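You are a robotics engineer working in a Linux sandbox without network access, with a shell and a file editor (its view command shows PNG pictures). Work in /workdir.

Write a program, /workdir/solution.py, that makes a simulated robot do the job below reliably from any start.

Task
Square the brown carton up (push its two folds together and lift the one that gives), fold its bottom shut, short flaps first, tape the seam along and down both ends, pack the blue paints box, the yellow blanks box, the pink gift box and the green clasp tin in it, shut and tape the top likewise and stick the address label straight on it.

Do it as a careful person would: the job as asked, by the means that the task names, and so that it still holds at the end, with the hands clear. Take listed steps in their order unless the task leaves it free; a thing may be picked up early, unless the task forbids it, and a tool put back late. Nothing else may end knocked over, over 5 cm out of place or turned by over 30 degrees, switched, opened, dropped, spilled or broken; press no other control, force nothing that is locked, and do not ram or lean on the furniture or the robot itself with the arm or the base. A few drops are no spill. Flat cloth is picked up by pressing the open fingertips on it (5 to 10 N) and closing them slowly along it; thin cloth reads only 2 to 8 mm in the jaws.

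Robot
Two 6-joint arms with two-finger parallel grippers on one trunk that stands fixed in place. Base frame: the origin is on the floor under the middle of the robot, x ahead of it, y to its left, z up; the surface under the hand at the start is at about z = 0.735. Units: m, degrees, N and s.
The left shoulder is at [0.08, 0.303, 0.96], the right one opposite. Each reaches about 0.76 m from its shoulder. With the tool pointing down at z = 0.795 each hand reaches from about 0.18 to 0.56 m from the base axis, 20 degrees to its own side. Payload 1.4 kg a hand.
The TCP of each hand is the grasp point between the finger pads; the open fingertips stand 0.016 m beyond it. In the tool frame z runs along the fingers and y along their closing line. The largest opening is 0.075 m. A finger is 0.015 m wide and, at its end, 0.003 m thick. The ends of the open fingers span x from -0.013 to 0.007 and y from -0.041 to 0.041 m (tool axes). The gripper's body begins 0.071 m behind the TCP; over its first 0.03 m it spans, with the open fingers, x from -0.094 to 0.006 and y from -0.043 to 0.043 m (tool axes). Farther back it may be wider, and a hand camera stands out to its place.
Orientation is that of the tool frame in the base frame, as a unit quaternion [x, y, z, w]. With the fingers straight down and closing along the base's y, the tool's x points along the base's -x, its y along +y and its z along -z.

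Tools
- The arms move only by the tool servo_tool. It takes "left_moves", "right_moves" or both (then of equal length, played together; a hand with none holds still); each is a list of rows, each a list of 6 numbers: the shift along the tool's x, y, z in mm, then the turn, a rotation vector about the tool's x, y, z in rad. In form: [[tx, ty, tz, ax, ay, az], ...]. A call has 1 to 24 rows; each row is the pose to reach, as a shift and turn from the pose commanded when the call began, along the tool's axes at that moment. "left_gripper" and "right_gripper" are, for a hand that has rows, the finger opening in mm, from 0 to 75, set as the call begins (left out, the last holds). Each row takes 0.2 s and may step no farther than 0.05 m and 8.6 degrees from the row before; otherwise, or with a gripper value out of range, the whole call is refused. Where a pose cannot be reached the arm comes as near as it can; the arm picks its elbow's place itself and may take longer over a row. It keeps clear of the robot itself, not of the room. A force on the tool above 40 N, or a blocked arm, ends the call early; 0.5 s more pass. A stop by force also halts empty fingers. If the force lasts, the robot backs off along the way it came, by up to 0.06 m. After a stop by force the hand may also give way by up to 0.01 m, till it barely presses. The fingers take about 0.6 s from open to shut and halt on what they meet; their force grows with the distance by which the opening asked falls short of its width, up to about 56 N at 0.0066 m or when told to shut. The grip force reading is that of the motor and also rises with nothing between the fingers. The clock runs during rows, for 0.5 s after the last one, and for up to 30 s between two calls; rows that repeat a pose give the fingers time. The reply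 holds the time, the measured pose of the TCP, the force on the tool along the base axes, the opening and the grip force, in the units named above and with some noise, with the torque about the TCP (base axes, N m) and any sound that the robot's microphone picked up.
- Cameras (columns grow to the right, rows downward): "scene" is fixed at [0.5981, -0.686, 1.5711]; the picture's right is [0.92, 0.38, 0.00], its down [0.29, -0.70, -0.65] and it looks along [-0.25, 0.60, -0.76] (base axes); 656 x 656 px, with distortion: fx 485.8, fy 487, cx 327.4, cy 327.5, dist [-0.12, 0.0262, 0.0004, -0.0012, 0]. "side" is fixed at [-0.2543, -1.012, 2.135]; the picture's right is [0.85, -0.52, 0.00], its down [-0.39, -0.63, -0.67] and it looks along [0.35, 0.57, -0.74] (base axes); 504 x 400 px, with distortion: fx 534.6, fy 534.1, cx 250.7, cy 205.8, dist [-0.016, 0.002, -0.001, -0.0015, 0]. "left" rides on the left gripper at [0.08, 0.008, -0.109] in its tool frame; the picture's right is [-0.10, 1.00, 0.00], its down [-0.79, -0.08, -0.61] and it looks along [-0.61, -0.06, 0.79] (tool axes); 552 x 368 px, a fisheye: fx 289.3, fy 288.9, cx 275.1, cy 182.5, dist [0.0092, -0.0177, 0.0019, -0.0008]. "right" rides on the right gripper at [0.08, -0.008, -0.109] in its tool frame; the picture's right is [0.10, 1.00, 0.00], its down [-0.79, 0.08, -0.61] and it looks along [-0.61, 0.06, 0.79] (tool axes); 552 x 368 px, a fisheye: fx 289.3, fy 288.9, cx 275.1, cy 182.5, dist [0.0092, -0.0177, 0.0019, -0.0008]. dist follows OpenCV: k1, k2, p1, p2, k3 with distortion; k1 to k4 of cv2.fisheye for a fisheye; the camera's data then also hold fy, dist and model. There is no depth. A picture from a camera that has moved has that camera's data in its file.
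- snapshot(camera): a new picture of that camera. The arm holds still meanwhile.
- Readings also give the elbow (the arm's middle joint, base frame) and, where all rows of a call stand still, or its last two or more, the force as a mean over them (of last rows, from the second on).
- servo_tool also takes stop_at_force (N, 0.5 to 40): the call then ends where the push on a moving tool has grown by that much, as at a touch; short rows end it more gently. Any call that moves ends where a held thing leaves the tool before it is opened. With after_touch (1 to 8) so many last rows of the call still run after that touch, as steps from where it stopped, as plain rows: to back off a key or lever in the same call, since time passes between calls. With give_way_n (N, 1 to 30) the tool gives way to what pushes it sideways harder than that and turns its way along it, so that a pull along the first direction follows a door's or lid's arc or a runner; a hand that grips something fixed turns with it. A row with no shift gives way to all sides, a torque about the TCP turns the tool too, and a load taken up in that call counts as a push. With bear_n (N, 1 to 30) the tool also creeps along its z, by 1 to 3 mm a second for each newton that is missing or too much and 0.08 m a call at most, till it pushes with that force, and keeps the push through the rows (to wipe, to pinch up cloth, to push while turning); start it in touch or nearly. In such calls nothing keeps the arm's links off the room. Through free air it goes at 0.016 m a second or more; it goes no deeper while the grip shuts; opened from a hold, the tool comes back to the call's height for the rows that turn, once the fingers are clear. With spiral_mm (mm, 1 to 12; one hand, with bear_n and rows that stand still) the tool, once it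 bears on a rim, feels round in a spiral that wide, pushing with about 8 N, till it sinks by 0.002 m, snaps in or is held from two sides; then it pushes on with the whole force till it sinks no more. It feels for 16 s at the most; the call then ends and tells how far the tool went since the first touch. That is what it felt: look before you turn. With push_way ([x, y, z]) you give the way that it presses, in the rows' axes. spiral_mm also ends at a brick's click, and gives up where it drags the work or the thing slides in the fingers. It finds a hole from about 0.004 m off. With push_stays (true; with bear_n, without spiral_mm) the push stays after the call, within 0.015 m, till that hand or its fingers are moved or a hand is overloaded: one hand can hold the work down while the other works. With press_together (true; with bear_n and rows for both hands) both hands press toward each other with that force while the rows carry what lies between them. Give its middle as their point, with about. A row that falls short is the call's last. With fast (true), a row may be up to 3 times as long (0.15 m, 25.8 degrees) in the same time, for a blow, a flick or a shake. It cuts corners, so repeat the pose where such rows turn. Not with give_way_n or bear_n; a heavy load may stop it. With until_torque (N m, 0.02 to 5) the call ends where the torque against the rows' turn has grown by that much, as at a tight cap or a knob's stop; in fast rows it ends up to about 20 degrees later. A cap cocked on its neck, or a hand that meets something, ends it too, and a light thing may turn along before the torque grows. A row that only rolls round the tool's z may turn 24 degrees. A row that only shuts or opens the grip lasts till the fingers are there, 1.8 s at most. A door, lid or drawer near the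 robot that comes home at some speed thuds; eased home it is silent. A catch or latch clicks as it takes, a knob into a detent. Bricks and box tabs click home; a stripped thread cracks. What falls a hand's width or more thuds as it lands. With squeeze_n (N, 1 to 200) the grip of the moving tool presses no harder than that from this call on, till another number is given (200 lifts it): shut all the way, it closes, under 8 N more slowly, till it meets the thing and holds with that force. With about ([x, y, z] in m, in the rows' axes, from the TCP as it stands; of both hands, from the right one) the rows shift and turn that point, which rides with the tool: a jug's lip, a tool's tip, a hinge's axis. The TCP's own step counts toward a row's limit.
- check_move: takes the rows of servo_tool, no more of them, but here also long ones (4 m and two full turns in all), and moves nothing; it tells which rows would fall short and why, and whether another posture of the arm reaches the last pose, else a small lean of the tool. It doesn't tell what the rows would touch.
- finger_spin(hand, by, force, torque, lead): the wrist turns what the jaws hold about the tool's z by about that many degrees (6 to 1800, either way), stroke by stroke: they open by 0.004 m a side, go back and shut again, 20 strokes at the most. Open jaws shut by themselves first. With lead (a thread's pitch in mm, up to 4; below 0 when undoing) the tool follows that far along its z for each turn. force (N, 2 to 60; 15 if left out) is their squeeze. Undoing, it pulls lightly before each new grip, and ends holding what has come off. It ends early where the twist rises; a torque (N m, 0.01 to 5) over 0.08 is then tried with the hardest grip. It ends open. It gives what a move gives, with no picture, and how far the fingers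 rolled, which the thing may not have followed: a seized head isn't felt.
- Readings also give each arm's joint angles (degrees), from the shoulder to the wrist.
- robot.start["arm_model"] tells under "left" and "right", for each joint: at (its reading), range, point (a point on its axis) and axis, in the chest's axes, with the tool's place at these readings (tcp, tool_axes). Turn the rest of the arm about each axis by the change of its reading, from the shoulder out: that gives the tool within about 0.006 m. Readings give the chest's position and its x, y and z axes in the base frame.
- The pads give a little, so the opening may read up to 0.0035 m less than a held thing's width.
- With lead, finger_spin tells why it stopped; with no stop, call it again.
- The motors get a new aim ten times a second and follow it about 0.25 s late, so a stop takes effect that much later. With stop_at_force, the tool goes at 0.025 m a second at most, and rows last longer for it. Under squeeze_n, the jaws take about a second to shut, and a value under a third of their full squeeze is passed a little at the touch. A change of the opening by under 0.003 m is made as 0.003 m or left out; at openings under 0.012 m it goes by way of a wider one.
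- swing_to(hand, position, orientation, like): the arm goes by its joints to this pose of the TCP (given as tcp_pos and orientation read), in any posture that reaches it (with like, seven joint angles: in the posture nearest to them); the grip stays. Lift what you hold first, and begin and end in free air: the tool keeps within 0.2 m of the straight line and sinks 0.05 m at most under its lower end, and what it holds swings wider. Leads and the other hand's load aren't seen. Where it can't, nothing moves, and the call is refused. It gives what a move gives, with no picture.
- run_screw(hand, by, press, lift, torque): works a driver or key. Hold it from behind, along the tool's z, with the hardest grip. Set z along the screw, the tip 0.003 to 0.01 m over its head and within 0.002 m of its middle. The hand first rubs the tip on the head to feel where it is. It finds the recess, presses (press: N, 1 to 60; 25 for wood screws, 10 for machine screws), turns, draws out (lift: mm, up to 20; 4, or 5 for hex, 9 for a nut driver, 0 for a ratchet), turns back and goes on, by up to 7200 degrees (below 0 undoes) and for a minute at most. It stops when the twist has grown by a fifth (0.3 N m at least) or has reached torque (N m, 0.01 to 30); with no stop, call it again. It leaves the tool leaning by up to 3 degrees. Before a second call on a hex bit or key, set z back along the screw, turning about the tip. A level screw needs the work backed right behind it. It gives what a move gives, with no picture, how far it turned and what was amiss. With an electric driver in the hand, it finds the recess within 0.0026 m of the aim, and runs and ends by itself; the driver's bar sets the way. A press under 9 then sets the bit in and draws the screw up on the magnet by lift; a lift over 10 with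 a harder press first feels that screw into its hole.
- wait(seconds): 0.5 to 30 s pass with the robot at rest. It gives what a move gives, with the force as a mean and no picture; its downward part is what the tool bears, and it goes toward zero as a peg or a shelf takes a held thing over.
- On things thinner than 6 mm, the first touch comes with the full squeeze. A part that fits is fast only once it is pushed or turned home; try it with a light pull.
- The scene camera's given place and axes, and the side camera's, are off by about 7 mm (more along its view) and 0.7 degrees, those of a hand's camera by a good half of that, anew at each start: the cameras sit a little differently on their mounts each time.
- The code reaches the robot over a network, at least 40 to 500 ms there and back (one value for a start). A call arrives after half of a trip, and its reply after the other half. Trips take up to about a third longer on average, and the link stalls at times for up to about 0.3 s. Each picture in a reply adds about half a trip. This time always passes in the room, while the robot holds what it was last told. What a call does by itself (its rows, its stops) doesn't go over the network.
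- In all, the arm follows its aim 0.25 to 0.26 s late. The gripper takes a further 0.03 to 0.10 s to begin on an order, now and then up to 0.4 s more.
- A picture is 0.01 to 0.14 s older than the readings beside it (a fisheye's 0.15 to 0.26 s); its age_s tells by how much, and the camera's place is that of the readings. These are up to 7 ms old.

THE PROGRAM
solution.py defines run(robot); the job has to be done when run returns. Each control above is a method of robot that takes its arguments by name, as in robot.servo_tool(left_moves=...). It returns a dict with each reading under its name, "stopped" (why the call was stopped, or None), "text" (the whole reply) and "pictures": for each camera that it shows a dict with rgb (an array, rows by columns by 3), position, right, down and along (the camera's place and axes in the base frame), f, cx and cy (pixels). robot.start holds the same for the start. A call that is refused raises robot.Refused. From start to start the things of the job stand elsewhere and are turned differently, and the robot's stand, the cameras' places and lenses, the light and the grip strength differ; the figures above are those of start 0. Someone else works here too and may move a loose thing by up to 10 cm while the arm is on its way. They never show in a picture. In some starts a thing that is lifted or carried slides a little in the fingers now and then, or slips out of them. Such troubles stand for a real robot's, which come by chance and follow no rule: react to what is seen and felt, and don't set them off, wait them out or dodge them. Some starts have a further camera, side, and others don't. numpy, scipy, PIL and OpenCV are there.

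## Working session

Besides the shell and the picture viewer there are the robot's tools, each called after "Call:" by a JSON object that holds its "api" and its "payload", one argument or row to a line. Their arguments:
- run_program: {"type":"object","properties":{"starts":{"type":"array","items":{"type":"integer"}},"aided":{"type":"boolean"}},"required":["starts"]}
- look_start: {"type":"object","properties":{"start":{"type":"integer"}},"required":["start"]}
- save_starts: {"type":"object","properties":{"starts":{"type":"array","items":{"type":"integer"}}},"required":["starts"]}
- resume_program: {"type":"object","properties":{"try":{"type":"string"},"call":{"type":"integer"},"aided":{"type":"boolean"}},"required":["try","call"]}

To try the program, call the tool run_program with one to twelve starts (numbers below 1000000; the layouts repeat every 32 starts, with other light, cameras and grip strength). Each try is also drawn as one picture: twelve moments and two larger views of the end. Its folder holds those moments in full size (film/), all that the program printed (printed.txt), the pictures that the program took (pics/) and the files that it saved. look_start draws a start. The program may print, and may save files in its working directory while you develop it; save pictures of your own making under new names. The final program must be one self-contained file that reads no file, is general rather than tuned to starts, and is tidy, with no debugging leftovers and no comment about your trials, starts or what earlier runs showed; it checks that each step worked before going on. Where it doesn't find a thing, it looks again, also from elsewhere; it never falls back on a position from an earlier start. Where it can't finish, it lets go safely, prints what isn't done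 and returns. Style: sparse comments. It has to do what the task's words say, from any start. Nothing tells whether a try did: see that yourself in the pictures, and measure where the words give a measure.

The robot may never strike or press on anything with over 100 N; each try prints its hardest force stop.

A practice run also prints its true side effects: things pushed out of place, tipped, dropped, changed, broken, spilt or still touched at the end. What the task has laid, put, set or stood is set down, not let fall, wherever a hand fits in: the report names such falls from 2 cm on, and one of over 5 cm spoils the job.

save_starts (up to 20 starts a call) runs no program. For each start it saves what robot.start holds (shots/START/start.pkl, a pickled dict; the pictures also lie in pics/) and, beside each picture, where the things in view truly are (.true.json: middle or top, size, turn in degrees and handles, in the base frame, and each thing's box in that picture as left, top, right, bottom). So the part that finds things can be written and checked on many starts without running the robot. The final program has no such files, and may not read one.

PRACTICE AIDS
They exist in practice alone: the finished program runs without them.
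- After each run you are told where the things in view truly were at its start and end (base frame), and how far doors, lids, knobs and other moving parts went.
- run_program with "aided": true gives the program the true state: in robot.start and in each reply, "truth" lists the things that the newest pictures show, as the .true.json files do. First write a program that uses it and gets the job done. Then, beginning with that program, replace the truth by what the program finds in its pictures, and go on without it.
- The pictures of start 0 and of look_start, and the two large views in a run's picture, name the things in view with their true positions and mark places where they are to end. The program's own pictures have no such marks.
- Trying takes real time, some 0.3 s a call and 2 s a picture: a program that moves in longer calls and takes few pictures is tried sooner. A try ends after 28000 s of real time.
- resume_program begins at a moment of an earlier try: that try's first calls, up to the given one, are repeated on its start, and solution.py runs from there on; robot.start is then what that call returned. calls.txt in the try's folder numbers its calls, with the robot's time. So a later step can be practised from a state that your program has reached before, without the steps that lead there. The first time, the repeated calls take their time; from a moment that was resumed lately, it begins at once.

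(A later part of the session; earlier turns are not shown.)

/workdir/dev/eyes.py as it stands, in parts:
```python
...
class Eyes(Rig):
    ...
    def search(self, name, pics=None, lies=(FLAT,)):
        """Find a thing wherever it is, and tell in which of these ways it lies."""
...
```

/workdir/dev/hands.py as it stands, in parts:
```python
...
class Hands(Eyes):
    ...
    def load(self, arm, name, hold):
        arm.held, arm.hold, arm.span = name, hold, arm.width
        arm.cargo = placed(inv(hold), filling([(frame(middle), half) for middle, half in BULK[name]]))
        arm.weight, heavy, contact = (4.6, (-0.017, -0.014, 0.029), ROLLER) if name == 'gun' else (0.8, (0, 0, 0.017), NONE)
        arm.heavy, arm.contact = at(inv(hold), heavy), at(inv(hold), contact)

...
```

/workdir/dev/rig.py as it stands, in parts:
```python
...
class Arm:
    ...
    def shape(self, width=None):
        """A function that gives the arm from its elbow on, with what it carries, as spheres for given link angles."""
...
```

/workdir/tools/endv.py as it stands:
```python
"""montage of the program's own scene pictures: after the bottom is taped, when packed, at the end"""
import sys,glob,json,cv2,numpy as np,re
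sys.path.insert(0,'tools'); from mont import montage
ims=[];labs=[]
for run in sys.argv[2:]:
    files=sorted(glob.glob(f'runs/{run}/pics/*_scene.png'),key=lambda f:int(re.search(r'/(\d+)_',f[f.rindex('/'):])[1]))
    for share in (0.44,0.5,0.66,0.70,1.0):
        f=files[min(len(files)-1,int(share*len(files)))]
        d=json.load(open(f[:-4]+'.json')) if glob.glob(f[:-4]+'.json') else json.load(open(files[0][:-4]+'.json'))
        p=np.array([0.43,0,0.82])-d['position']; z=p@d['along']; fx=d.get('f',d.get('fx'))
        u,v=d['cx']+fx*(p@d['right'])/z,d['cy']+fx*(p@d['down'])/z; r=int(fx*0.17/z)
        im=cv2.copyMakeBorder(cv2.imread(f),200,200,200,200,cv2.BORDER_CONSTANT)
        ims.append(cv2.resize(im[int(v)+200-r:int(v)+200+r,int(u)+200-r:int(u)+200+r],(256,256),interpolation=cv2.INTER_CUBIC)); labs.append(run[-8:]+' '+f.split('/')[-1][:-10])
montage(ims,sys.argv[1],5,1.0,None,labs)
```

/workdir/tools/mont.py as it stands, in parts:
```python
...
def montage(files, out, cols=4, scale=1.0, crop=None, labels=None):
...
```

View /tmp/e107.png

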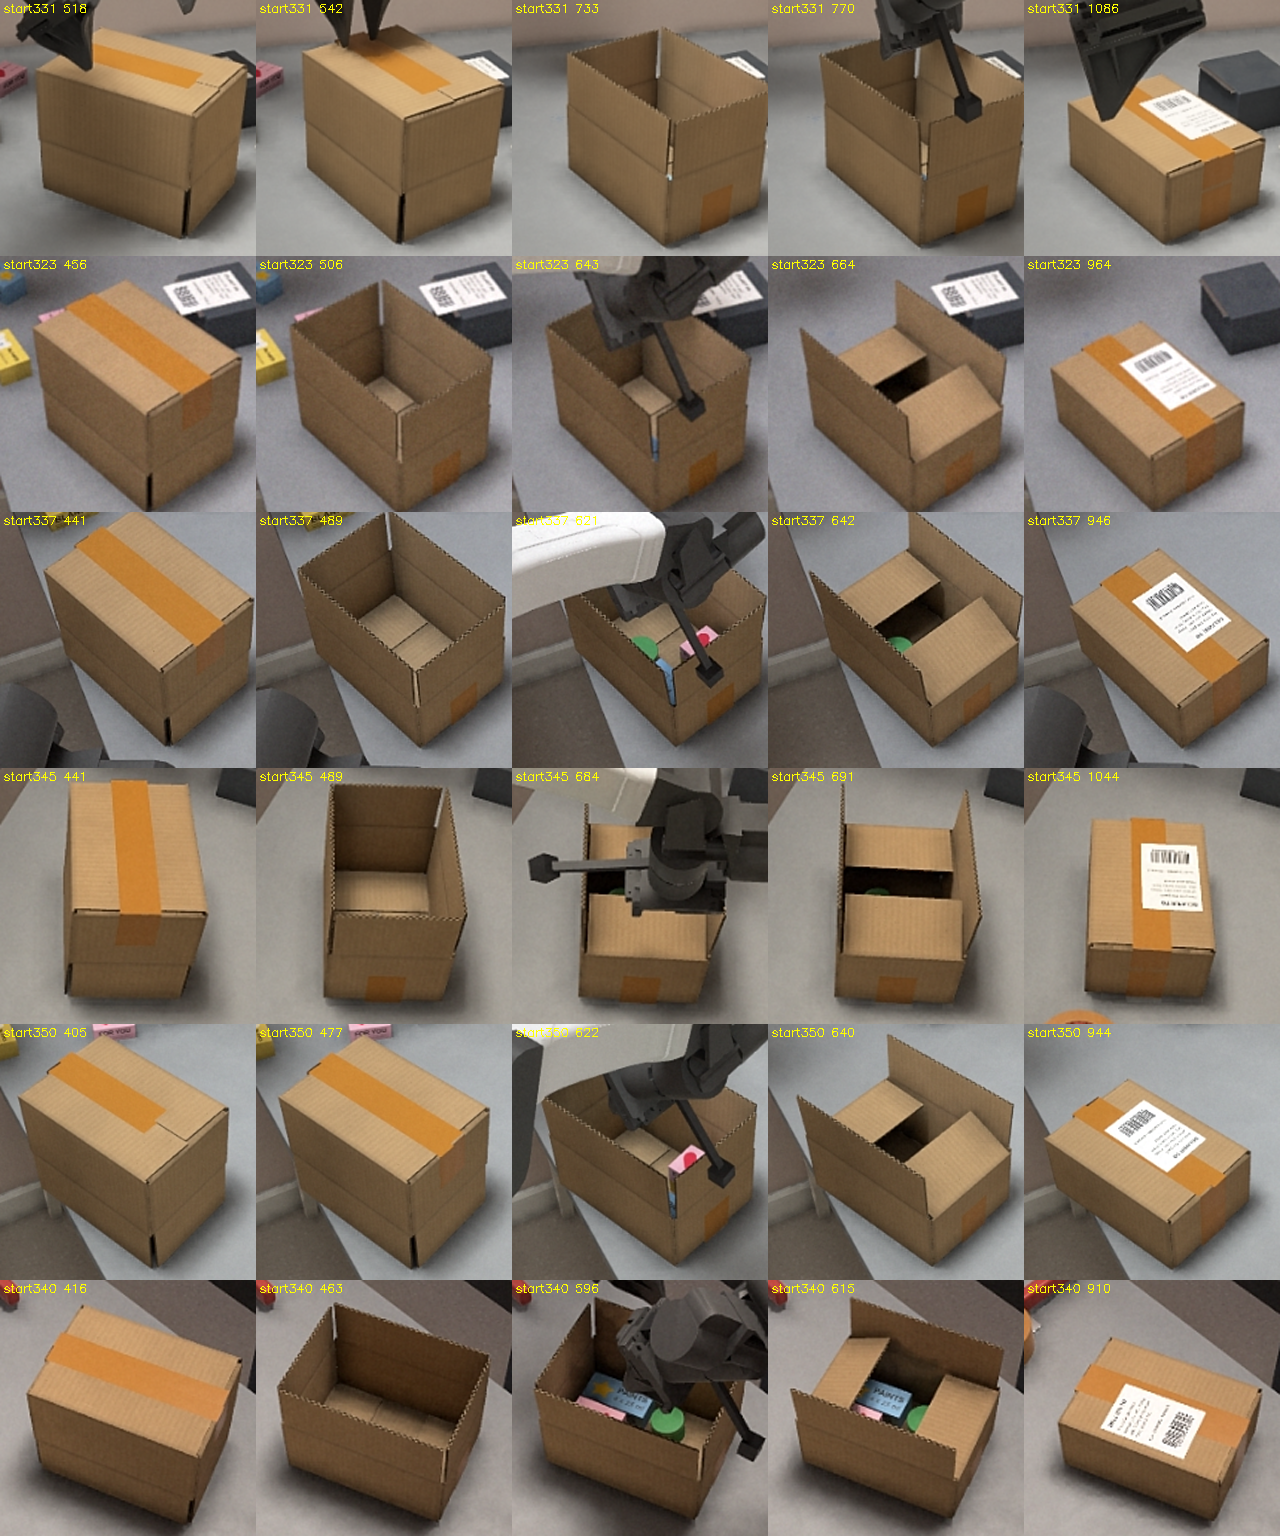

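Call:
{"api": "run_program", "payload": {
  "starts": [324,335,336,346,351,339]
}}

```text
start 324: the program ran to its end; ended at 1404 s after 932 calls; force stops 1, the hardest at 40 N; side effects: none; picture: runs/108_start324/film.png
truly, at the start (base frame, m): blue paints box middle [0.545, 0.534, 0.754], turned -44.0 degrees; brown carton inside top [0.494, 0.161, 0.813], turned -104.0 degrees; yellow blanks box middle [0.641, 0.384, 0.752], turned 77.0 degrees; pink gift box middle [0.77, 0.196, 0.749], turned -148.0 degrees; green clasp tin middle [0.454, -0.358, 0.752], turned 117.0 degrees; address label middle [0.785, 0.401, 0.81], turned -82.0 degrees; brown carton back bottom flap middle [0.414, 0.027, 0.746], turned to 0.0 degrees (shut 90.0, open 0.0); brown carton right bottom flap middle [0.409, -0.008, 0.739], turned to -0.0 degrees (shut 90.0, open 0.0); brown carton left bottom flap middle [0.464, 0.205, 0.743], turned to 0.0 degrees (shut 90.0, open 0.0); brown carton right wall middle [0.491, -0.029, 0.739], turned to 2.0 degrees (shut 90.0, open 0.0); brown carton back wall middle [0.5, 0.005, 0.746], turned to 178.0 degrees (shut 90.0, open 0.0); brown carton front bottom flap middle [0.451, 0.172, 0.737], turned to 0.0 degrees (shut 90.0, open 0.0); brown carton left wall middle [0.546, 0.184, 0.743], turned to 2.0 degrees (shut 90.0, open 0.0); brown carton right top flap middle [0.573, -0.05, 0.739], turned to -0.0 degrees (shut 90.0, open 0.0); brown carton back top flap middle [0.586, -0.017, 0.746], turned to 0.0 degrees (shut 90.0, open 0.0); brown carton left top flap middle [0.628, 0.163, 0.743], turned to 0.0 degrees (shut 90.0, open 0.0)
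truly, at the end (base frame, m): brown carton middle [0.405, -0.031, 0.787], turned 110.0 degrees; address label middle [0.5, 0.008, 0.84], turned -161.0 degrees; brown carton left top flap middle [0.502, -0.072, 0.833], turned to 92.0 degrees (shut 90.0, open 0.0); brown carton front top flap middle [0.441, -0.017, 0.838], turned to 90.1 degrees (shut 90.0, open 0.0); brown carton left wall middle [0.516, -0.108, 0.787], turned to 89.4 degrees (shut 90.0, open 0.0); brown carton back top flap middle [0.513, 0.011, 0.838], turned to 90.2 degrees (shut 90.0, open 0.0)
truly, parts that move: brown carton back bottom flap turns from 90 (shut) to 0 (open) degrees: 0 at the start, -15.5 to 90.5 on the way, 90 at the end; brown carton right bottom flap turns from 90 (shut) to 0 (open) degrees: -0 at the start, -0 to 172 on the way, 89.7 at the end; brown carton left bottom flap turns from 90 (shut) to 0 (open) degrees: 0 at the start, 0 to 172 on the way, 89.7 at the end; brown carton right wall turns from 90 (shut) to 0 (open) degrees: 2 at the start, 2 to 135 on the way, 89.4 at the end; brown carton back wall turns from 90 (shut) to 0 (open) degrees: 178 at the start, 45 to 178 on the way, 90.6 at the end; brown carton front bottom flap turns from 90 (shut) to 0 (open) degrees: 0 at the start, -8.2 to 90.4 on the way, 90 at the end; brown carton left wall turns from 90 (shut) to 0 (open) degrees: 2 at the start, 2 to 135 on the way, 89.4 at the end; brown carton right top flap turns from 90 (shut) to 0 (open) degrees: -0 at the start, -0 to 112.1 on the way, 89.9 at the end
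The carton is packed, sealed and labelled.

start 335: the program ran to its end; ended at 1809 s after 1059 calls; force stops 0; side effects: none; picture: runs/108_start335/film.png
truly, at the start (base frame, m): blue paints box middle [0.721, 0.328, 0.754], turned -168.0 degrees; brown carton inside top [0.434, 0.215, 0.813], turned -85.0 degrees; yellow blanks box middle [0.428, 0.571, 0.752], turned 84.0 degrees; pink gift box middle [0.444, 0.447, 0.749], turned -104.0 degrees; green clasp tin middle [0.407, -0.383, 0.752], turned -133.0 degrees; address label middle [0.564, 0.503, 0.81], turned -117.0 degrees; brown carton back bottom flap middle [0.402, 0.062, 0.746], turned to 0.0 degrees (shut 90.0, open 0.0); brown carton right bottom flap middle [0.409, 0.028, 0.739], turned to -0.0 degrees (shut 90.0, open 0.0); brown carton back wall middle [0.491, 0.069, 0.746], turned to 178.0 degrees (shut 90.0, open 0.0); brown carton right wall middle [0.494, 0.034, 0.739], turned to 2.0 degrees (shut 90.0, open 0.0); brown carton front bottom flap middle [0.39, 0.212, 0.737], turned to 0.0 degrees (shut 90.0, open 0.0); brown carton left bottom flap middle [0.391, 0.247, 0.743], turned to 0.0 degrees (shut 90.0, open 0.0); brown carton right top flap middle [0.578, 0.041, 0.739], turned to -0.0 degrees (shut 90.0, open 0.0); brown carton back top flap middle [0.579, 0.077, 0.746], turned to 0.0 degrees (shut 90.0, open 0.0); brown carton left wall middle [0.476, 0.254, 0.743], turned to 2.0 degrees (shut 90.0, open 0.0); brown carton front top flap middle [0.567, 0.226, 0.737], turned to 0.0 degrees (shut 90.0, open 0.0)
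truly, at the end (base frame, m): brown carton middle [0.357, -0.026, 0.787], turned 114.0 degrees; address label middle [0.454, 0.019, 0.84], turned -152.0 degrees; brown carton right top flap middle [0.398, 0.069, 0.834], turned to 89.9 degrees (shut 90.0, open 0.0); brown carton right wall middle [0.384, 0.105, 0.787], turned to 92.2 degrees (shut 90.0, open 0.0); brown carton left top flap middle [0.46, -0.064, 0.833], turned to 92.3 degrees (shut 90.0, open 0.0); brown carton front top flap middle [0.392, -0.011, 0.838], turned to 90.2 degrees (shut 90.0, open 0.0); brown carton left wall middle [0.474, -0.1, 0.787], turned to 92.2 degrees (shut 90.0, open 0.0); brown carton back top flap middle [0.465, 0.015, 0.838], turned to 90.2 degrees (shut 90.0, open 0.0); brown carton back wall middle [0.5, 0.031, 0.787], turned to 87.8 degrees (shut 90.0, open 0.0); label feeder middle [0.587, 0.491, 0.772], turned -117.0 degrees
truly, parts that move: brown carton back bottom flap turns from 90 (shut) to 0 (open) degrees: 0 at the start, -15.6 to 90.5 on the way, 90 at the end; brown carton right bottom flap turns from 90 (shut) to 0 (open) degrees: -0 at the start, -0 to 172 on the way, 89.7 at the end; brown carton back wall turns from 90 (shut) to 0 (open) degrees: 178 at the start, 45 to 178 on the way, 87.8 at the end; brown carton right wall turns from 90 (shut) to 0 (open) degrees: 2 at the start, 2 to 135 on the way, 92.2 at the end; brown carton front bottom flap turns from 90 (shut) to 0 (open) degrees: 0 at the start, -7.6 to 90.4 on the way, 90 at the end; brown carton left bottom flap turns from 90 (shut) to 0 (open) degrees: 0 at the start, 0 to 172 on the way, 89.7 at the end; brown carton right top flap turns from 90 (shut) to 0 (open) degrees: -0 at the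 start, -0 to 112.1 on the way, 89.9 at the end; brown carton back top flap turns from 90 (shut) to 0 (open) degrees: 0 at the start, -15.3 to 90.4 on the way, 90.2 at the end
The carton is packed, sealed and labelled.

start 336: the program ran to its end; ended at 1658 s after 960 calls; force stops 0; side effects: none; picture: runs/108_start336/film.png
truly, at the start (base frame, m): blue paints box middle [0.46, 0.274, 0.754], turned 89.0 degrees; brown carton inside top [0.319, 0.044, 0.813], turned -86.0 degrees; yellow blanks box middle [0.323, 0.31, 0.752], turned -98.0 degrees; pink gift box middle [0.571, 0.095, 0.749], turned -61.0 degrees; green clasp tin middle [0.487, -0.498, 0.752], turned 5.0 degrees; address label middle [0.575, 0.291, 0.81], turned -92.0 degrees; brown carton left bottom flap middle [0.277, 0.076, 0.743], turned to 0.0 degrees (shut 90.0, open 0.0); brown carton left wall middle [0.362, 0.082, 0.743], turned to 2.0 degrees (shut 90.0, open 0.0); brown carton back bottom flap middle [0.285, -0.108, 0.746], turned to 0.0 degrees (shut 90.0, open 0.0); brown carton front bottom flap middle [0.275, 0.041, 0.737], turned to 0.0 degrees (shut 90.0, open 0.0); brown carton right bottom flap middle [0.291, -0.143, 0.739], turned to -0.0 degrees (shut 90.0, open 0.0); brown carton left top flap middle [0.446, 0.087, 0.743], turned to 0.0 degrees (shut 90.0, open 0.0); brown carton back wall middle [0.373, -0.103, 0.746], turned to 178.0 degrees (shut 90.0, open 0.0); brown carton right wall middle [0.375, -0.138, 0.739], turned to 2.0 degrees (shut 90.0, open 0.0); brown carton front top flap middle [0.453, 0.052, 0.737], turned to 0.0 degrees (shut 90.0, open 0.0); brown carton back top flap middle [0.462, -0.097, 0.746], turned to 0.0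 degrees (shut 90.0, open 0.0)
truly, at the end (base frame, m): brown carton middle [0.357, -0.027, 0.787], turned 113.0 degrees; address label middle [0.45, 0.012, 0.84], turned -158.0 degrees; brown carton right top flap middle [0.399, 0.068, 0.834], turned to 89.9 degrees (shut 90.0, open 0.0); brown carton right wall middle [0.385, 0.104, 0.787], turned to 91.9 degrees (shut 90.0, open 0.0); brown carton front top flap middle [0.392, -0.012, 0.838], turned to 90.2 degrees (shut 90.0, open 0.0); brown carton back top flap middle [0.465, 0.014, 0.838], turned to 90.2 degrees (shut 90.0, open 0.0); label feeder middle [0.601, 0.29, 0.772], turned -92.0 degrees; brown carton back wall middle [0.5, 0.029, 0.787], turned to 88.1 degrees (shut 90.0, open 0.0); red tape gun middle [0.453, -0.331, 0.764], turned 10.0 degrees
truly, parts that move: brown carton left bottom flap turns from 90 (shut) to 0 (open) degrees: 0 at the start, 0 to 172 on the way, 89.7 at the end; brown carton left wall turns from 90 (shut) to 0 (open) degrees: 2 at the start, 2 to 135 on the way, 91.9 at the end; brown carton back bottom flap turns from 90 (shut) to 0 (open) degrees: 0 at the start, -16.6 to 90.5 on the way, 90 at the end; brown carton front bottom flap turns from 90 (shut) to 0 (open) degrees: 0 at the start, -7.2 to 90.4 on the way, 90 at the end; brown carton right bottom flap turns from 90 (shut) to 0 (open) degrees: -0 at the start, -0 to 172 on the way, 89.7 at the end; brown carton left top flap turns from 90 (shut) to 0 (open) degrees: 0 at the start, 0 to 172 on the way, 92 at the end; brown carton back wall turns from 90 (shut) to 0 (open) degrees: 178 at the start, 45 to 178 on the way, 88.1 at the end; brown carton right wall turns from 90 (shut) to 0 (open) degrees: 2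 at the start, 2 to 135 on the way, 91.9 at the end
The carton is packed, sealed and labelled.

start 346: the program ran to its end; ended at 1398 s after 903 calls; force stops 0; side effects: none; picture: runs/108_start346/film.png
truly, at the start (base frame, m): brown carton middle [0.428, 0.137, 0.737], turned -100.0 degrees; blue paints box middle [0.368, 0.474, 0.754], turned -3.0 degrees; brown carton inside top [0.384, 0.145, 0.813], turned -100.0 degrees; yellow blanks box middle [0.394, 0.348, 0.752], turned 116.0 degrees; pink gift box middle [0.612, 0.247, 0.749], turned -141.0 degrees; green clasp tin middle [0.389, -0.404, 0.752], turned 13.0 degrees; address label middle [0.556, 0.391, 0.81], turned -94.0 degrees; brown carton back bottom flap middle [0.314, 0.005, 0.746], turned to 0.0 degrees (shut 90.0, open 0.0); brown carton right bottom flap middle [0.312, -0.03, 0.739], turned to -0.0 degrees (shut 90.0, open 0.0); brown carton back wall middle [0.402, -0.01, 0.746], turned to 178.0 degrees (shut 90.0, open 0.0); brown carton right wall middle [0.396, -0.045, 0.739], turned to 2.0 degrees (shut 90.0, open 0.0); brown carton left bottom flap middle [0.351, 0.187, 0.743], turned to 0.0 degrees (shut 90.0, open 0.0); brown carton front bottom flap middle [0.341, 0.153, 0.737], turned to 0.0 degrees (shut 90.0, open 0.0); brown carton back top flap middle [0.489, -0.026, 0.746], turned to 0.0 degrees (shut 90.0, open 0.0); brown carton right top flap middle [0.479, -0.06, 0.739], turned to -0.0 degrees (shut 90.0, open 0.0); brown carton left wall middle [0.434, 0.172, 0.743], turned to 2.0 degrees (shut 90.0, open 0.0)
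truly, at the end (base frame, m): brown carton middle [0.357, -0.026, 0.787], turned 112.0 degrees; address label middle [0.454, 0.003, 0.84], turned -158.0 degrees; brown carton right top flap middle [0.401, 0.069, 0.834], turned to 90.0 degrees (shut 90.0, open 0.0); brown carton right wall middle [0.388, 0.105, 0.787], turned to 91.2 degrees (shut 90.0, open 0.0); brown carton front top flap middle [0.392, -0.012, 0.838], turned to 90.2 degrees (shut 90.0, open 0.0); brown carton back top flap middle [0.465, 0.013, 0.838], turned to 90.3 degrees (shut 90.0, open 0.0); label feeder middle [0.582, 0.39, 0.772], turned -94.0 degrees; brown carton back wall middle [0.501, 0.027, 0.787], turned to 88.8 degrees (shut 90.0, open 0.0)
truly, parts that move: brown carton back bottom flap turns from 90 (shut) to 0 (open) degrees: 0 at the start, -15.8 to 90.5 on the way, 90 at the end; brown carton right bottom flap turns from 90 (shut) to 0 (open) degrees: -0 at the start, -0 to 172 on the way, 89.7 at the end; brown carton back wall turns from 90 (shut) to 0 (open) degrees: 178 at the start, 45 to 178 on the way, 88.8 at the end; brown carton right wall turns from 90 (shut) to 0 (open) degrees: 2 at the start, 2 to 135 on the way, 91.2 at the end; brown carton left bottom flap turns from 90 (shut) to 0 (open) degrees: 0 at the start, 0 to 172 on the way, 89.7 at the end; brown carton front bottom flap turns from 90 (shut) to 0 (open) degrees: 0 at the start, -8.8 to 90.4 on the way, 90 at the end; brown carton back top flap turns from 90 (shut) to 0 (open) degrees: 0 at the start, -15.9 to 90.4 on the way, 90.3 at the end; brown carton right top flap turns from 90 (shut) to 0 (open) degrees: -0 at the start, -0 to 112 on the way, 90 at the end
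The carton is packed, sealed and labelled.

start 351: the program ran to its end; ended at 1411 s after 958 calls; force stops 0; side effects: none; picture: runs/108_start351/film.png
truly, at the start (base frame, m): blue paints box middle [0.388, 0.258, 0.754], turned -109.0 degrees; brown carton inside top [0.397, 0.067, 0.813], turned -93.0 degrees; yellow blanks box middle [0.531, 0.464, 0.752], turned 144.0 degrees; pink gift box middle [0.515, 0.289, 0.749], turned 53.0 degrees; green clasp tin middle [0.545, -0.489, 0.752], turned -5.0 degrees; address label middle [0.632, 0.264, 0.81], turned -63.0 degrees; brown carton back bottom flap middle [0.344, -0.08, 0.746], turned to 0.0 degrees (shut 90.0, open 0.0); brown carton right bottom flap middle [0.346, -0.116, 0.739], turned to -0.0 degrees (shut 90.0, open 0.0); brown carton back wall middle [0.433, -0.085, 0.746], turned to 178.0 degrees (shut 90.0, open 0.0); brown carton left bottom flap middle [0.358, 0.104, 0.743], turned to 0.0 degrees (shut 90.0, open 0.0); brown carton front bottom flap middle [0.352, 0.069, 0.737], turned to 0.0 degrees (shut 90.0, open 0.0); brown carton right wall middle [0.431, -0.12, 0.739], turned to 2.0 degrees (shut 90.0, open 0.0); brown carton left wall middle [0.443, 0.1, 0.743], turned to 2.0 degrees (shut 90.0, open 0.0); brown carton back top flap middle [0.522, -0.09, 0.746], turned to 0.0 degrees (shut 90.0, open 0.0); brown carton right top flap middle [0.516, -0.125, 0.739], turned to -0.0 degrees (shut 90.0, open 0.0); brown carton left top flap middle [0.528, 0.095, 0.743], turned to 0.0 degrees (shut 90.0, open 0.0)
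truly, at the end (base frame, m): brown carton middle [0.348, -0.029, 0.787], turned 112.0 degrees; address label middle [0.448, 0.007, 0.84], turned -158.0 degrees; brown carton right top flap middle [0.392, 0.068, 0.834], turned to 89.9 degrees (shut 90.0, open 0.0); brown carton right wall middle [0.378, 0.104, 0.787], turned to 89.8 degrees (shut 90.0, open 0.0); red tape gun middle [0.465, -0.341, 0.764], turned 6.0 degrees; brown carton left top flap middle [0.447, -0.068, 0.833], turned to 91.5 degrees (shut 90.0, open 0.0); brown carton front top flap middle [0.384, -0.015, 0.838], turned to 90.0 degrees (shut 90.0, open 0.0); brown carton left wall middle [0.461, -0.104, 0.787], turned to 89.8 degrees (shut 90.0, open 0.0); brown carton back top flap middle [0.455, 0.015, 0.838], turned to 90.2 degrees (shut 90.0, open 0.0); brown carton back wall middle [0.491, 0.029, 0.787], turned to 90.2 degrees (shut 90.0, open 0.0)
truly, parts that move: brown carton back bottom flap turns from 90 (shut) to 0 (open) degrees: 0 at the start, -15.3 to 90.5 on the way, 90 at the end; brown carton right bottom flap turns from 90 (shut) to 0 (open) degrees: -0 at the start, -0 to 172 on the way, 89.7 at the end; brown carton back wall turns from 90 (shut) to 0 (open) degrees: 178 at the start, 45 to 178 on the way, 90.2 at the end; brown carton left bottom flap turns from 90 (shut) to 0 (open) degrees: 0 at the start, 0 to 172 on the way, 89.7 at the end; brown carton front bottom flap turns from 90 (shut) to 0 (open) degrees: 0 at the start, -8.4 to 90.5 on the way, 90 at the end; brown carton right wall turns from 90 (shut) to 0 (open) degrees: 2 at the start, 2 to 135 on the way, 89.8 at the end; brown carton left wall turns from 90 (shut) to 0 (open) degrees: 2 at the start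, 2 to 135 on the way, 89.8 at the end; brown carton back top flap turns from 90 (shut) to 0 (open) degrees: 0 at the start, -14.7 to 90.4 on the way, 90.2 at the end
The carton is packed, sealed and labelled.

start 339: the program ran to its end; ended at 1535 s after 946 calls; force stops 0; side effects: none; picture: runs/108_start339/film.png
truly, at the start (base frame, m): brown carton middle [0.396, -0.084, 0.737], turned -89.0 degrees; blue paints box middle [0.502, 0.366, 0.754], turned 122.0 degrees; brown carton inside top [0.352, -0.085, 0.813], turned -89.0 degrees; yellow blanks box middle [0.38, 0.278, 0.752], turned 81.0 degrees; pink gift box middle [0.353, 0.1, 0.749], turned 123.0 degrees; green clasp tin middle [0.453, -0.568, 0.752], turned 147.0 degrees; address label middle [0.606, 0.191, 0.81], turned -112.0 degrees; brown carton front bottom flap middle [0.308, -0.086, 0.737], turned to 0.0 degrees (shut 90.0, open 0.0); brown carton left bottom flap middle [0.311, -0.051, 0.743], turned to 0.0 degrees (shut 90.0, open 0.0); brown carton back bottom flap middle [0.311, -0.236, 0.746], turned to 0.0 degrees (shut 90.0, open 0.0); brown carton left wall middle [0.396, -0.049, 0.743], turned to 2.0 degrees (shut 90.0, open 0.0); brown carton back wall middle [0.399, -0.234, 0.746], turned to 178.0 degrees (shut 90.0, open 0.0); brown carton right bottom flap middle [0.315, -0.271, 0.739], turned to -0.0 degrees (shut 90.0, open 0.0); brown carton right wall middle [0.4, -0.269, 0.739], turned to 2.0 degrees (shut 90.0, open 0.0); brown carton left top flap middle [0.481, -0.047, 0.743], turned to 0.0 degrees (shut 90.0, open 0.0); brown carton front top flap middle [0.485, -0.082, 0.737], turned to 0.0 degrees (shut 90.0, open 0.0)
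truly, at the end (base frame, m): brown carton middle [0.357, -0.029, 0.787], turned 113.0 degrees; address label middle [0.445, 0.008, 0.841], turned -158.0 degrees; brown carton right top flap middle [0.399, 0.068, 0.834], turned to 89.9 degrees (shut 90.0, open 0.0); brown carton right wall middle [0.385, 0.103, 0.787], turned to 91.1 degrees (shut 90.0, open 0.0); brown carton front top flap middle [0.392, -0.014, 0.838], turned to 89.7 degrees (shut 90.0, open 0.0); brown carton back top flap middle [0.464, 0.014, 0.838], turned to 90.2 degrees (shut 90.0, open 0.0); brown carton back wall middle [0.5, 0.029, 0.787], turned to 88.9 degrees (shut 90.0, open 0.0)
truly, parts that move: brown carton front bottom flap turns from 90 (shut) to 0 (open) degrees: 0 at the start, -7.6 to 90.4 on the way, 90 at the end; brown carton left bottom flap turns from 90 (shut) to 0 (open) degrees: 0 at the start, 0 to 172 on the way, 89.7 at the end; brown carton back bottom flap turns from 90 (shut) to 0 (open) degrees: 0 at the start, -15.5 to 90.5 on the way, 90 at the end; brown carton left wall turns from 90 (shut) to 0 (open) degrees: 2 at the start, 2 to 135 on the way, 91.1 at the end; brown carton back wall turns from 90 (shut) to 0 (open) degrees: 178 at the start, 45 to 178 on the way, 88.9 at the end; brown carton right bottom flap turns from 90 (shut) to 0 (open) degrees: -0 at the start, -0 to 172 on the way, 89.7 at the end; brown carton right wall turns from 90 (shut) to 0 (open) degrees: 2 at the start, 2 to 135 on the way, 91.1 at the end; brown carton left top flap turns from 90 (shut) to 0 (open) degrees: 0 at the start, 0 to 172 on the way, 92 at the end
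The carton is packed, sealed and labelled.
```

```bash
cd /workdir && python3 tools/endv.py /tmp/e108.png 108_start324 108_start335 108_start336 108_start346 108_start351 108_start339; grep -v "snapshot\|servo_tool$" runs/108_start324/calls.txt | head -5 | cut -c1-200
```

```text
126 213.9 s wait
206 332.5 s swing_to
207 333.3 s swing_to
491 754.1 s swing_to
579 878.3 s swing_to
```

View /tmp/e108.png

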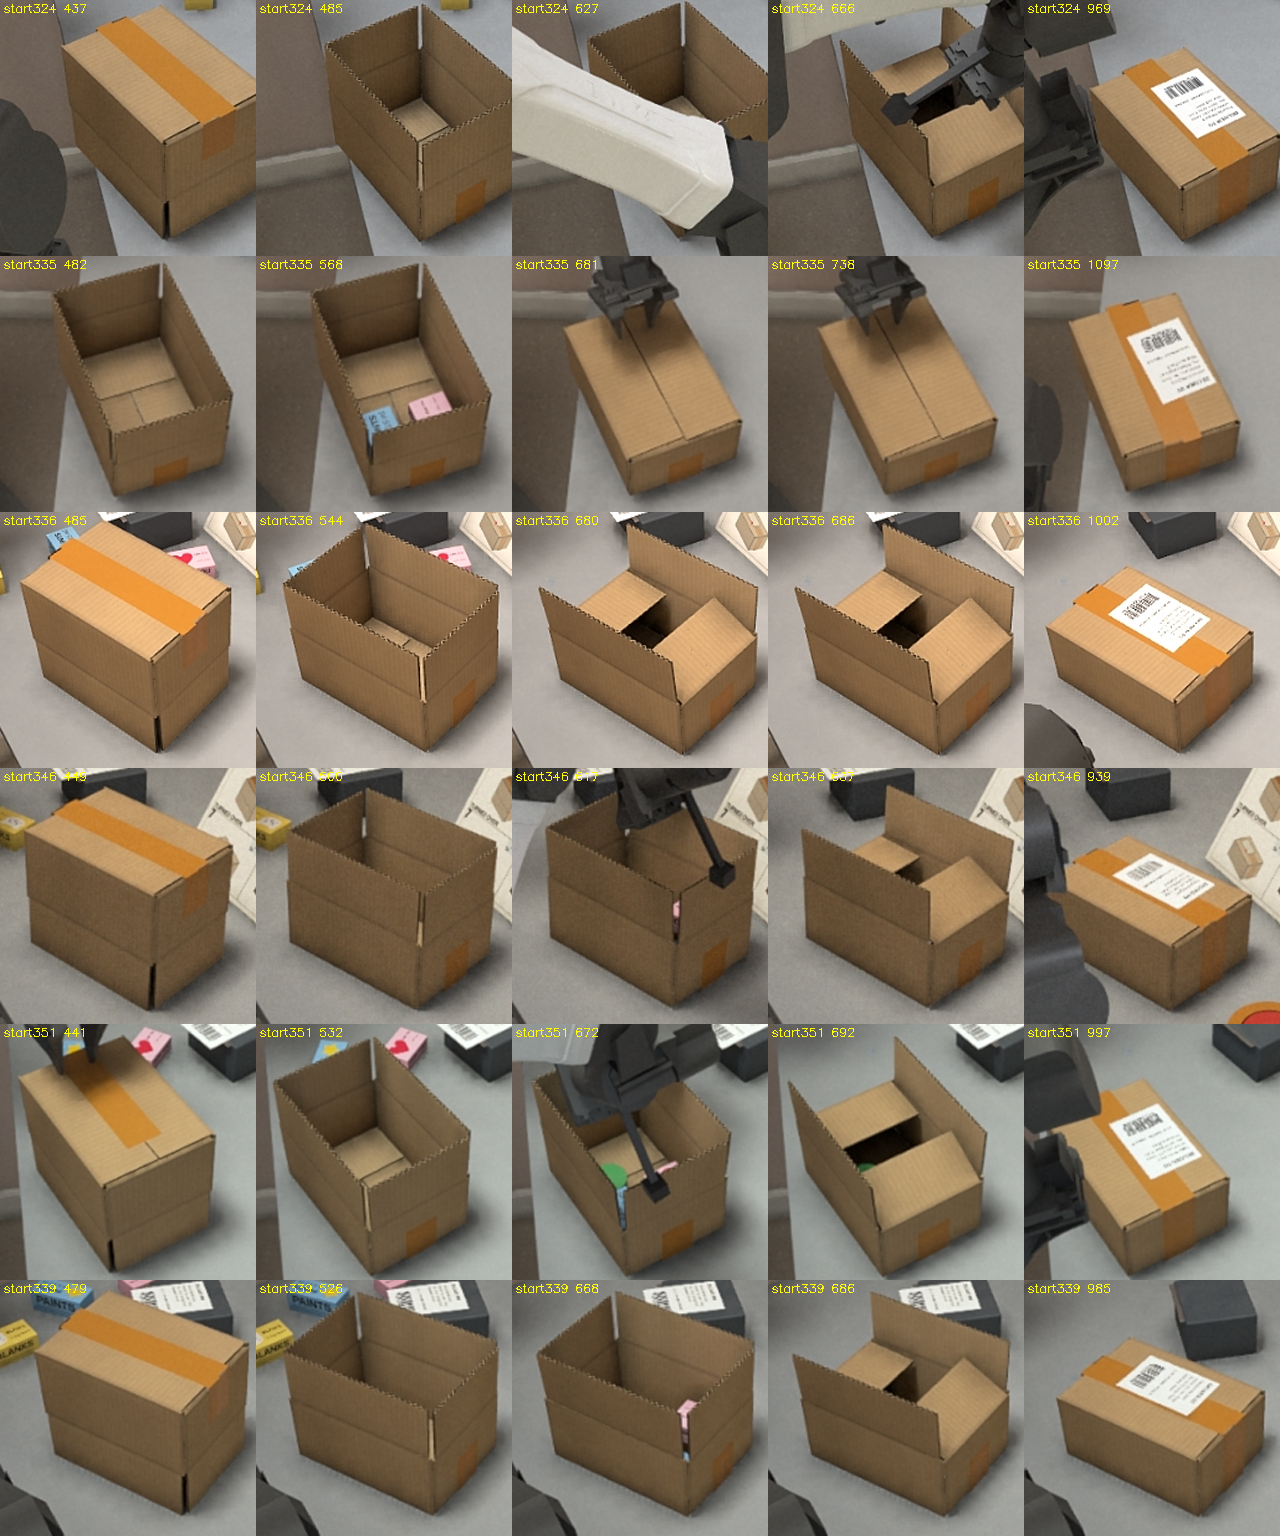

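```bash
cd /workdir && cat > tools/seq.py <<'E'
"""seq.py out run cam from to [cols] [max]: crops round the carton"""
import sys,glob,json,cv2,numpy as np,re
sys.path.insert(0,'tools'); from mont import montage
out,run,cam,a,b=sys.argv[1:6]; cols=int(sys.argv[6]) if len(sys.argv)>6 else 5; mx=int(sys.argv[7]) if len(sys.argv)>7 else 25
num=lambda f:int(re.search(r'/(\d+)_',f[f.rindex('/'):])[1])
allf=sorted(glob.glob(f'runs/{run}/pics/*_{cam}.png'),key=num)
files=[f for f in allf if int(a)<=num(f)<=int(b)]
if len(files)>mx: files=[files[int(i)] for i in np.linspace(0,len(files)-1,mx)]
ims=[];labs=[];S=1280//cols
for f in files:
    if cam in('left','right'):
        im=cv2.imread(f); ims.append(cv2.resize(im,(S,S*im.shape[0]//im.shape[1]),interpolation=cv2.INTER_AREA)); labs.append(f.split('/')[-1][:-4]); continue
    d=json.load(open(f[:-4]+'.json')) if glob.glob(f[:-4]+'.json') else json.load(open(allf[0][:-4]+'.json'))
    p=np.array([0.43,0,0.81])-d['position']; z=p@d['along']; fx=d.get('f',d.get('fx'))
    u,v=d['cx']+fx*(p@d['right'])/z,d['cy']+fx*(p@d['down'])/z; r=int(fx*0.17/z)
    im=cv2.copyMakeBorder(cv2.imread(f),200,200,200,200,cv2.BORDER_CONSTANT)
    ims.append(cv2.resize(im[int(v)+200-r:int(v)+200+r,int(u)+200-r:int(u)+200+r],(S,S),interpolation=cv2.INTER_CUBIC)); labs.append(f.split('/')[-1][:-4])
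montage(ims,out,cols,1.0,None,labs)
E
ls runs/108_start335/pics | grep png | sed 's/_.*_\?\(scene\|side\|left\|right\)/_\1/' | awk -F_ '$1>660' | sort -n | tr '\n' ' ' | cut -c1-1800; python3 tools/seq.py /tmp/a.png 108_start335 scene 675 1100 5 30
```

```text
664_scene.png 665_side.png 676_left.png 677_right.png 678_scene.png 679_side.png 681_scene.png 682_side.png 686_right.png 717_right.png 719_scene.png 720_side.png 721_scene.png 722_side.png 723_scene.png 724_side.png 729_left.png 730_right.png 731_scene.png 732_side.png 736_right.png 738_scene.png 739_side.png 746_right.png 751_right.png 769_right.png 771_scene.png 772_side.png 773_scene.png 774_side.png 775_scene.png 776_side.png 781_left.png 782_right.png 783_scene.png 784_side.png 788_right.png 802_scene.png 803_side.png 807_right.png 824_right.png 826_scene.png 827_side.png 828_scene.png 829_side.png 830_scene.png 831_side.png 836_left.png 837_right.png 838_scene.png 839_side.png 843_right.png 879_right.png 881_scene.png 882_side.png 883_scene.png 884_side.png 885_scene.png 886_side.png 899_scene.png 900_side.png 903_scene.png 904_side.png 915_scene.png 916_side.png 927_scene.png 928_side.png 939_scene.png 940_side.png 942_scene.png 943_side.png 944_scene.png 945_side.png 946_scene.png 947_side.png 948_scene.png 949_side.png 954_scene.png 955_side.png 959_right.png 990_right.png 994_scene.png 995_side.png 996_scene.png 997_side.png 998_scene.png 999_side.png 1015_right.png 1033_right.png 1034_scene.png 1035_side.png 1037_scene.png 1038_side.png 1039_scene.png 1040_side.png 1043_left.png 1051_scene.png 1052_side.png 1095_scene.png 1096_side.png 1097_scene.png 1098_side.png 
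```

View /tmp/a.png

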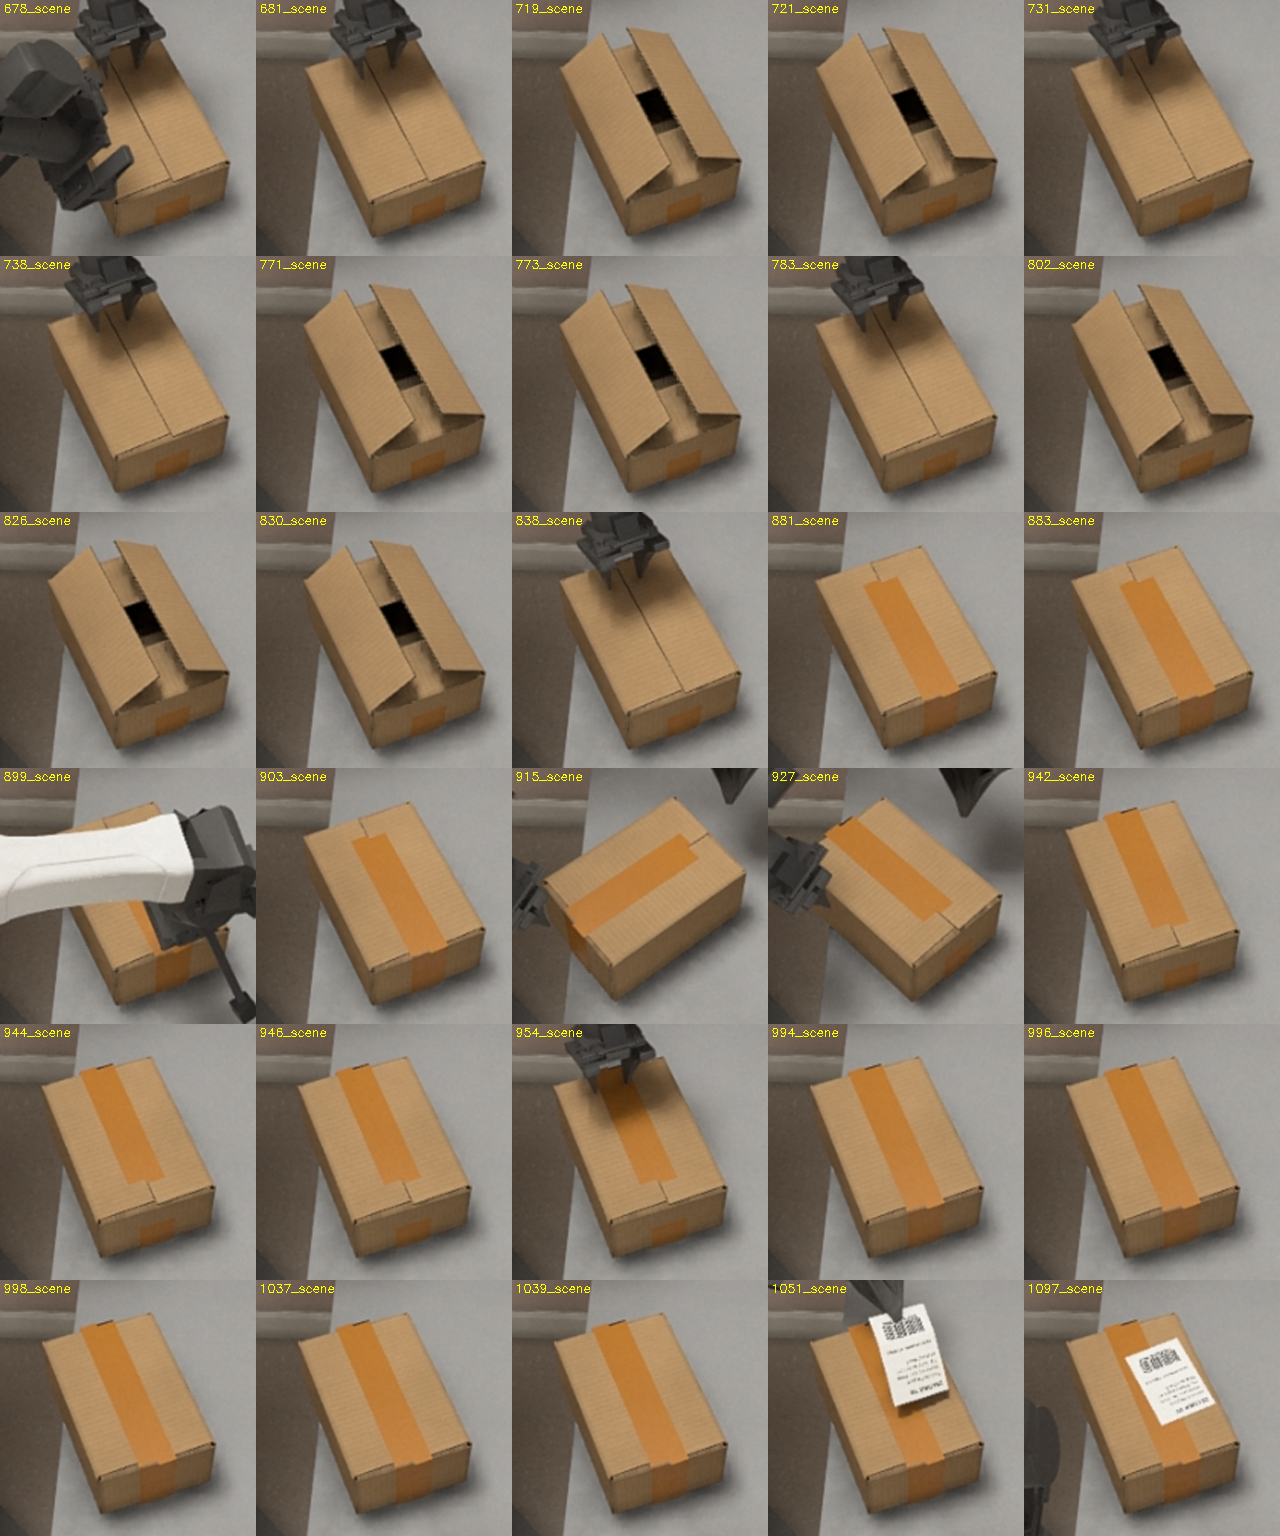

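```bash
cd /workdir && python3 tools/seq.py /tmp/a.png 108_start335 scene 940 1100 3 3 && python3 tools/seq.py /tmp/b.png 108_start335 right 680 880 3 12 && python3 - <<'E'
import cv2,numpy as np
a,b=cv2.imread('/tmp/a.png'),cv2.imread('/tmp/b.png')
cv2.imwrite('/tmp/a.png',np.vstack([a,b]))
E
sed -n '650,835p' runs/108_start335/calls.txt | awk '{printf "%s:%s:%s ", $1,$2,substr($4,1,3)}' | cut -c1-3000
```

```text
650:1127.8:ser 651:1128.8:ser 652:1130.1:ser 653:1131.5:ser 654:1133.0:ser 655:1134.8:ser 656:1137.4:ser 657:1141.2:ser 658:1144.9:ser 659:1146.9:ser 660:1149.2:ser 661:1151.0:ser 662:1152.9:ser 663:1154.9:ser 664:1157.3:ser 665:1159.2:ser 666:1160.6:ser 667:1162.4:ser 668:1164.4:ser 669:1166.5:ser 670:1170.5:ser 671:1174.3:ser 672:1175.7:ser 673:1176.8:ser 674:1178.0:ser 675:1179.0:ser 676:1180.0:ser 677:1182.0:ser 678:1183.5:ser 679:1183.8:sna 680:1188.0:ser 681:1188.4:sna 682:1188.9:sna 683:1190.5:sna 684:1191.0:sna 685:1191.7:sna 686:1192.2:sna 687:1196.2:ser 688:1198.2:ser 689:1200.1:ser 690:1201.5:ser 691:1201.8:sna 692:1202.9:sna 693:1203.9:sna 694:1204.5:sna 695:1208.8:ser 696:1209.8:ser 697:1211.1:ser 698:1211.5:sna 699:1216.0:ser 700:1216.3:sna 701:1216.8:sna 702:1220.3:ser 703:1222.2:ser 704:1223.8:ser 705:1228.1:ser 706:1229.1:ser 707:1230.3:ser 708:1230.7:sna 709:1232.4:ser 710:1233.7:ser 711:1234.7:ser 712:1235.9:ser 713:1236.2:sna 714:1237.8:ser 715:1238.8:ser 716:1240.0:ser 717:1241.8:ser 718:1243.0:ser 719:1244.9:ser 720:1246.7:ser 721:1248.1:ser 722:1249.8:ser 723:1250.8:ser 724:1252.0:ser 725:1253.0:ser 726:1254.0:ser 727:1255.0:ser 728:1256.0:ser 729:1258.0:ser 730:1259.6:ser 731:1260.0:sna 732:1264.7:ser 733:1265.0:sna 734:1265.6:sna 735:1267.2:sna 736:1267.8:sna 737:1268.4:sna 738:1268.9:sna 739:1273.1:ser 740:1275.2:ser 741:1277.0:ser 742:1278.4:ser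 743:1278.7:sna 744:1279.8:sna 745:1280.8:sna 746:1281.3:sna 747:1285.6:ser 748:1286.6:ser 749:1287.9:ser 750:1288.1:sna 751:1289.8:ser 752:1290.8:ser 753:1292.1:ser 754:1293.5:ser 755:1294.7:ser 756:1296.5:ser 757:1299.3:ser 758:1300.7:ser 759:1302.5:ser 760:1303.9:ser 761:1305.0:swi 762:1306.0:swi 763:1310.2:ser 764:1310.6:sna 765:1311.1:sna 766:1321.8:ser 767:1322.8:ser 768:1324.0:ser 769:1324.3:sna 770:1325.9:ser 771:1326.9:ser 772:1328.5:ser 773:1329.8:ser 774:1331.8:ser 775:1333.8:ser 776:1335.3:ser 777:1336.9:ser 778:1337.9:ser 779:1339.2:ser 780:1340.2:ser 781:1341.2:ser 782:1342.2:ser 783:1343.3:ser 784:1344.9:ser 785:1346.7:ser 786:1347.0:sna 787:1351.6:ser 788:1351.9:sna 789:1352.4:sna 790:1353.9:sna 791:1354.4:sna 792:1355.1:sna 793:1355.6:sna 794:1359.5:ser 795:1361.6:ser 796:1363.5:ser 797:1364.9:ser 798:1365.3:sna 799:1366.3:sna 800:1367.3:sna 801:1367.8:sna 802:1372.3:ser 803:1373.3:ser 804:1374.7:ser 805:1375.0:sna 806:1376.5:ser 807:1377.5:ser 808:1378.7:ser 809:1380.5:ser 810:1381.7:ser 811:1383.5:ser 812:1385.9:ser 813:1389.8:ser 814:1393.4:ser 815:1395.5:ser 816:1397.7:ser 817:1399.6:ser 818:1401.4:ser 819:1403.4:ser 820:1406.0:ser 821:1408.1:ser 822:1410.3:ser 823:1412.2:ser 824:1416.2:ser 825:1417.6:ser 826:1419.2:ser 827:1422.9:ser 828:1426.9:ser 829:1429.3:ser 830:1431.2:ser 831:1433.6:ser 832:1438.0:ser 833:1442.2:ser 834:1443.7:ser 835:1444.7:ser 
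```

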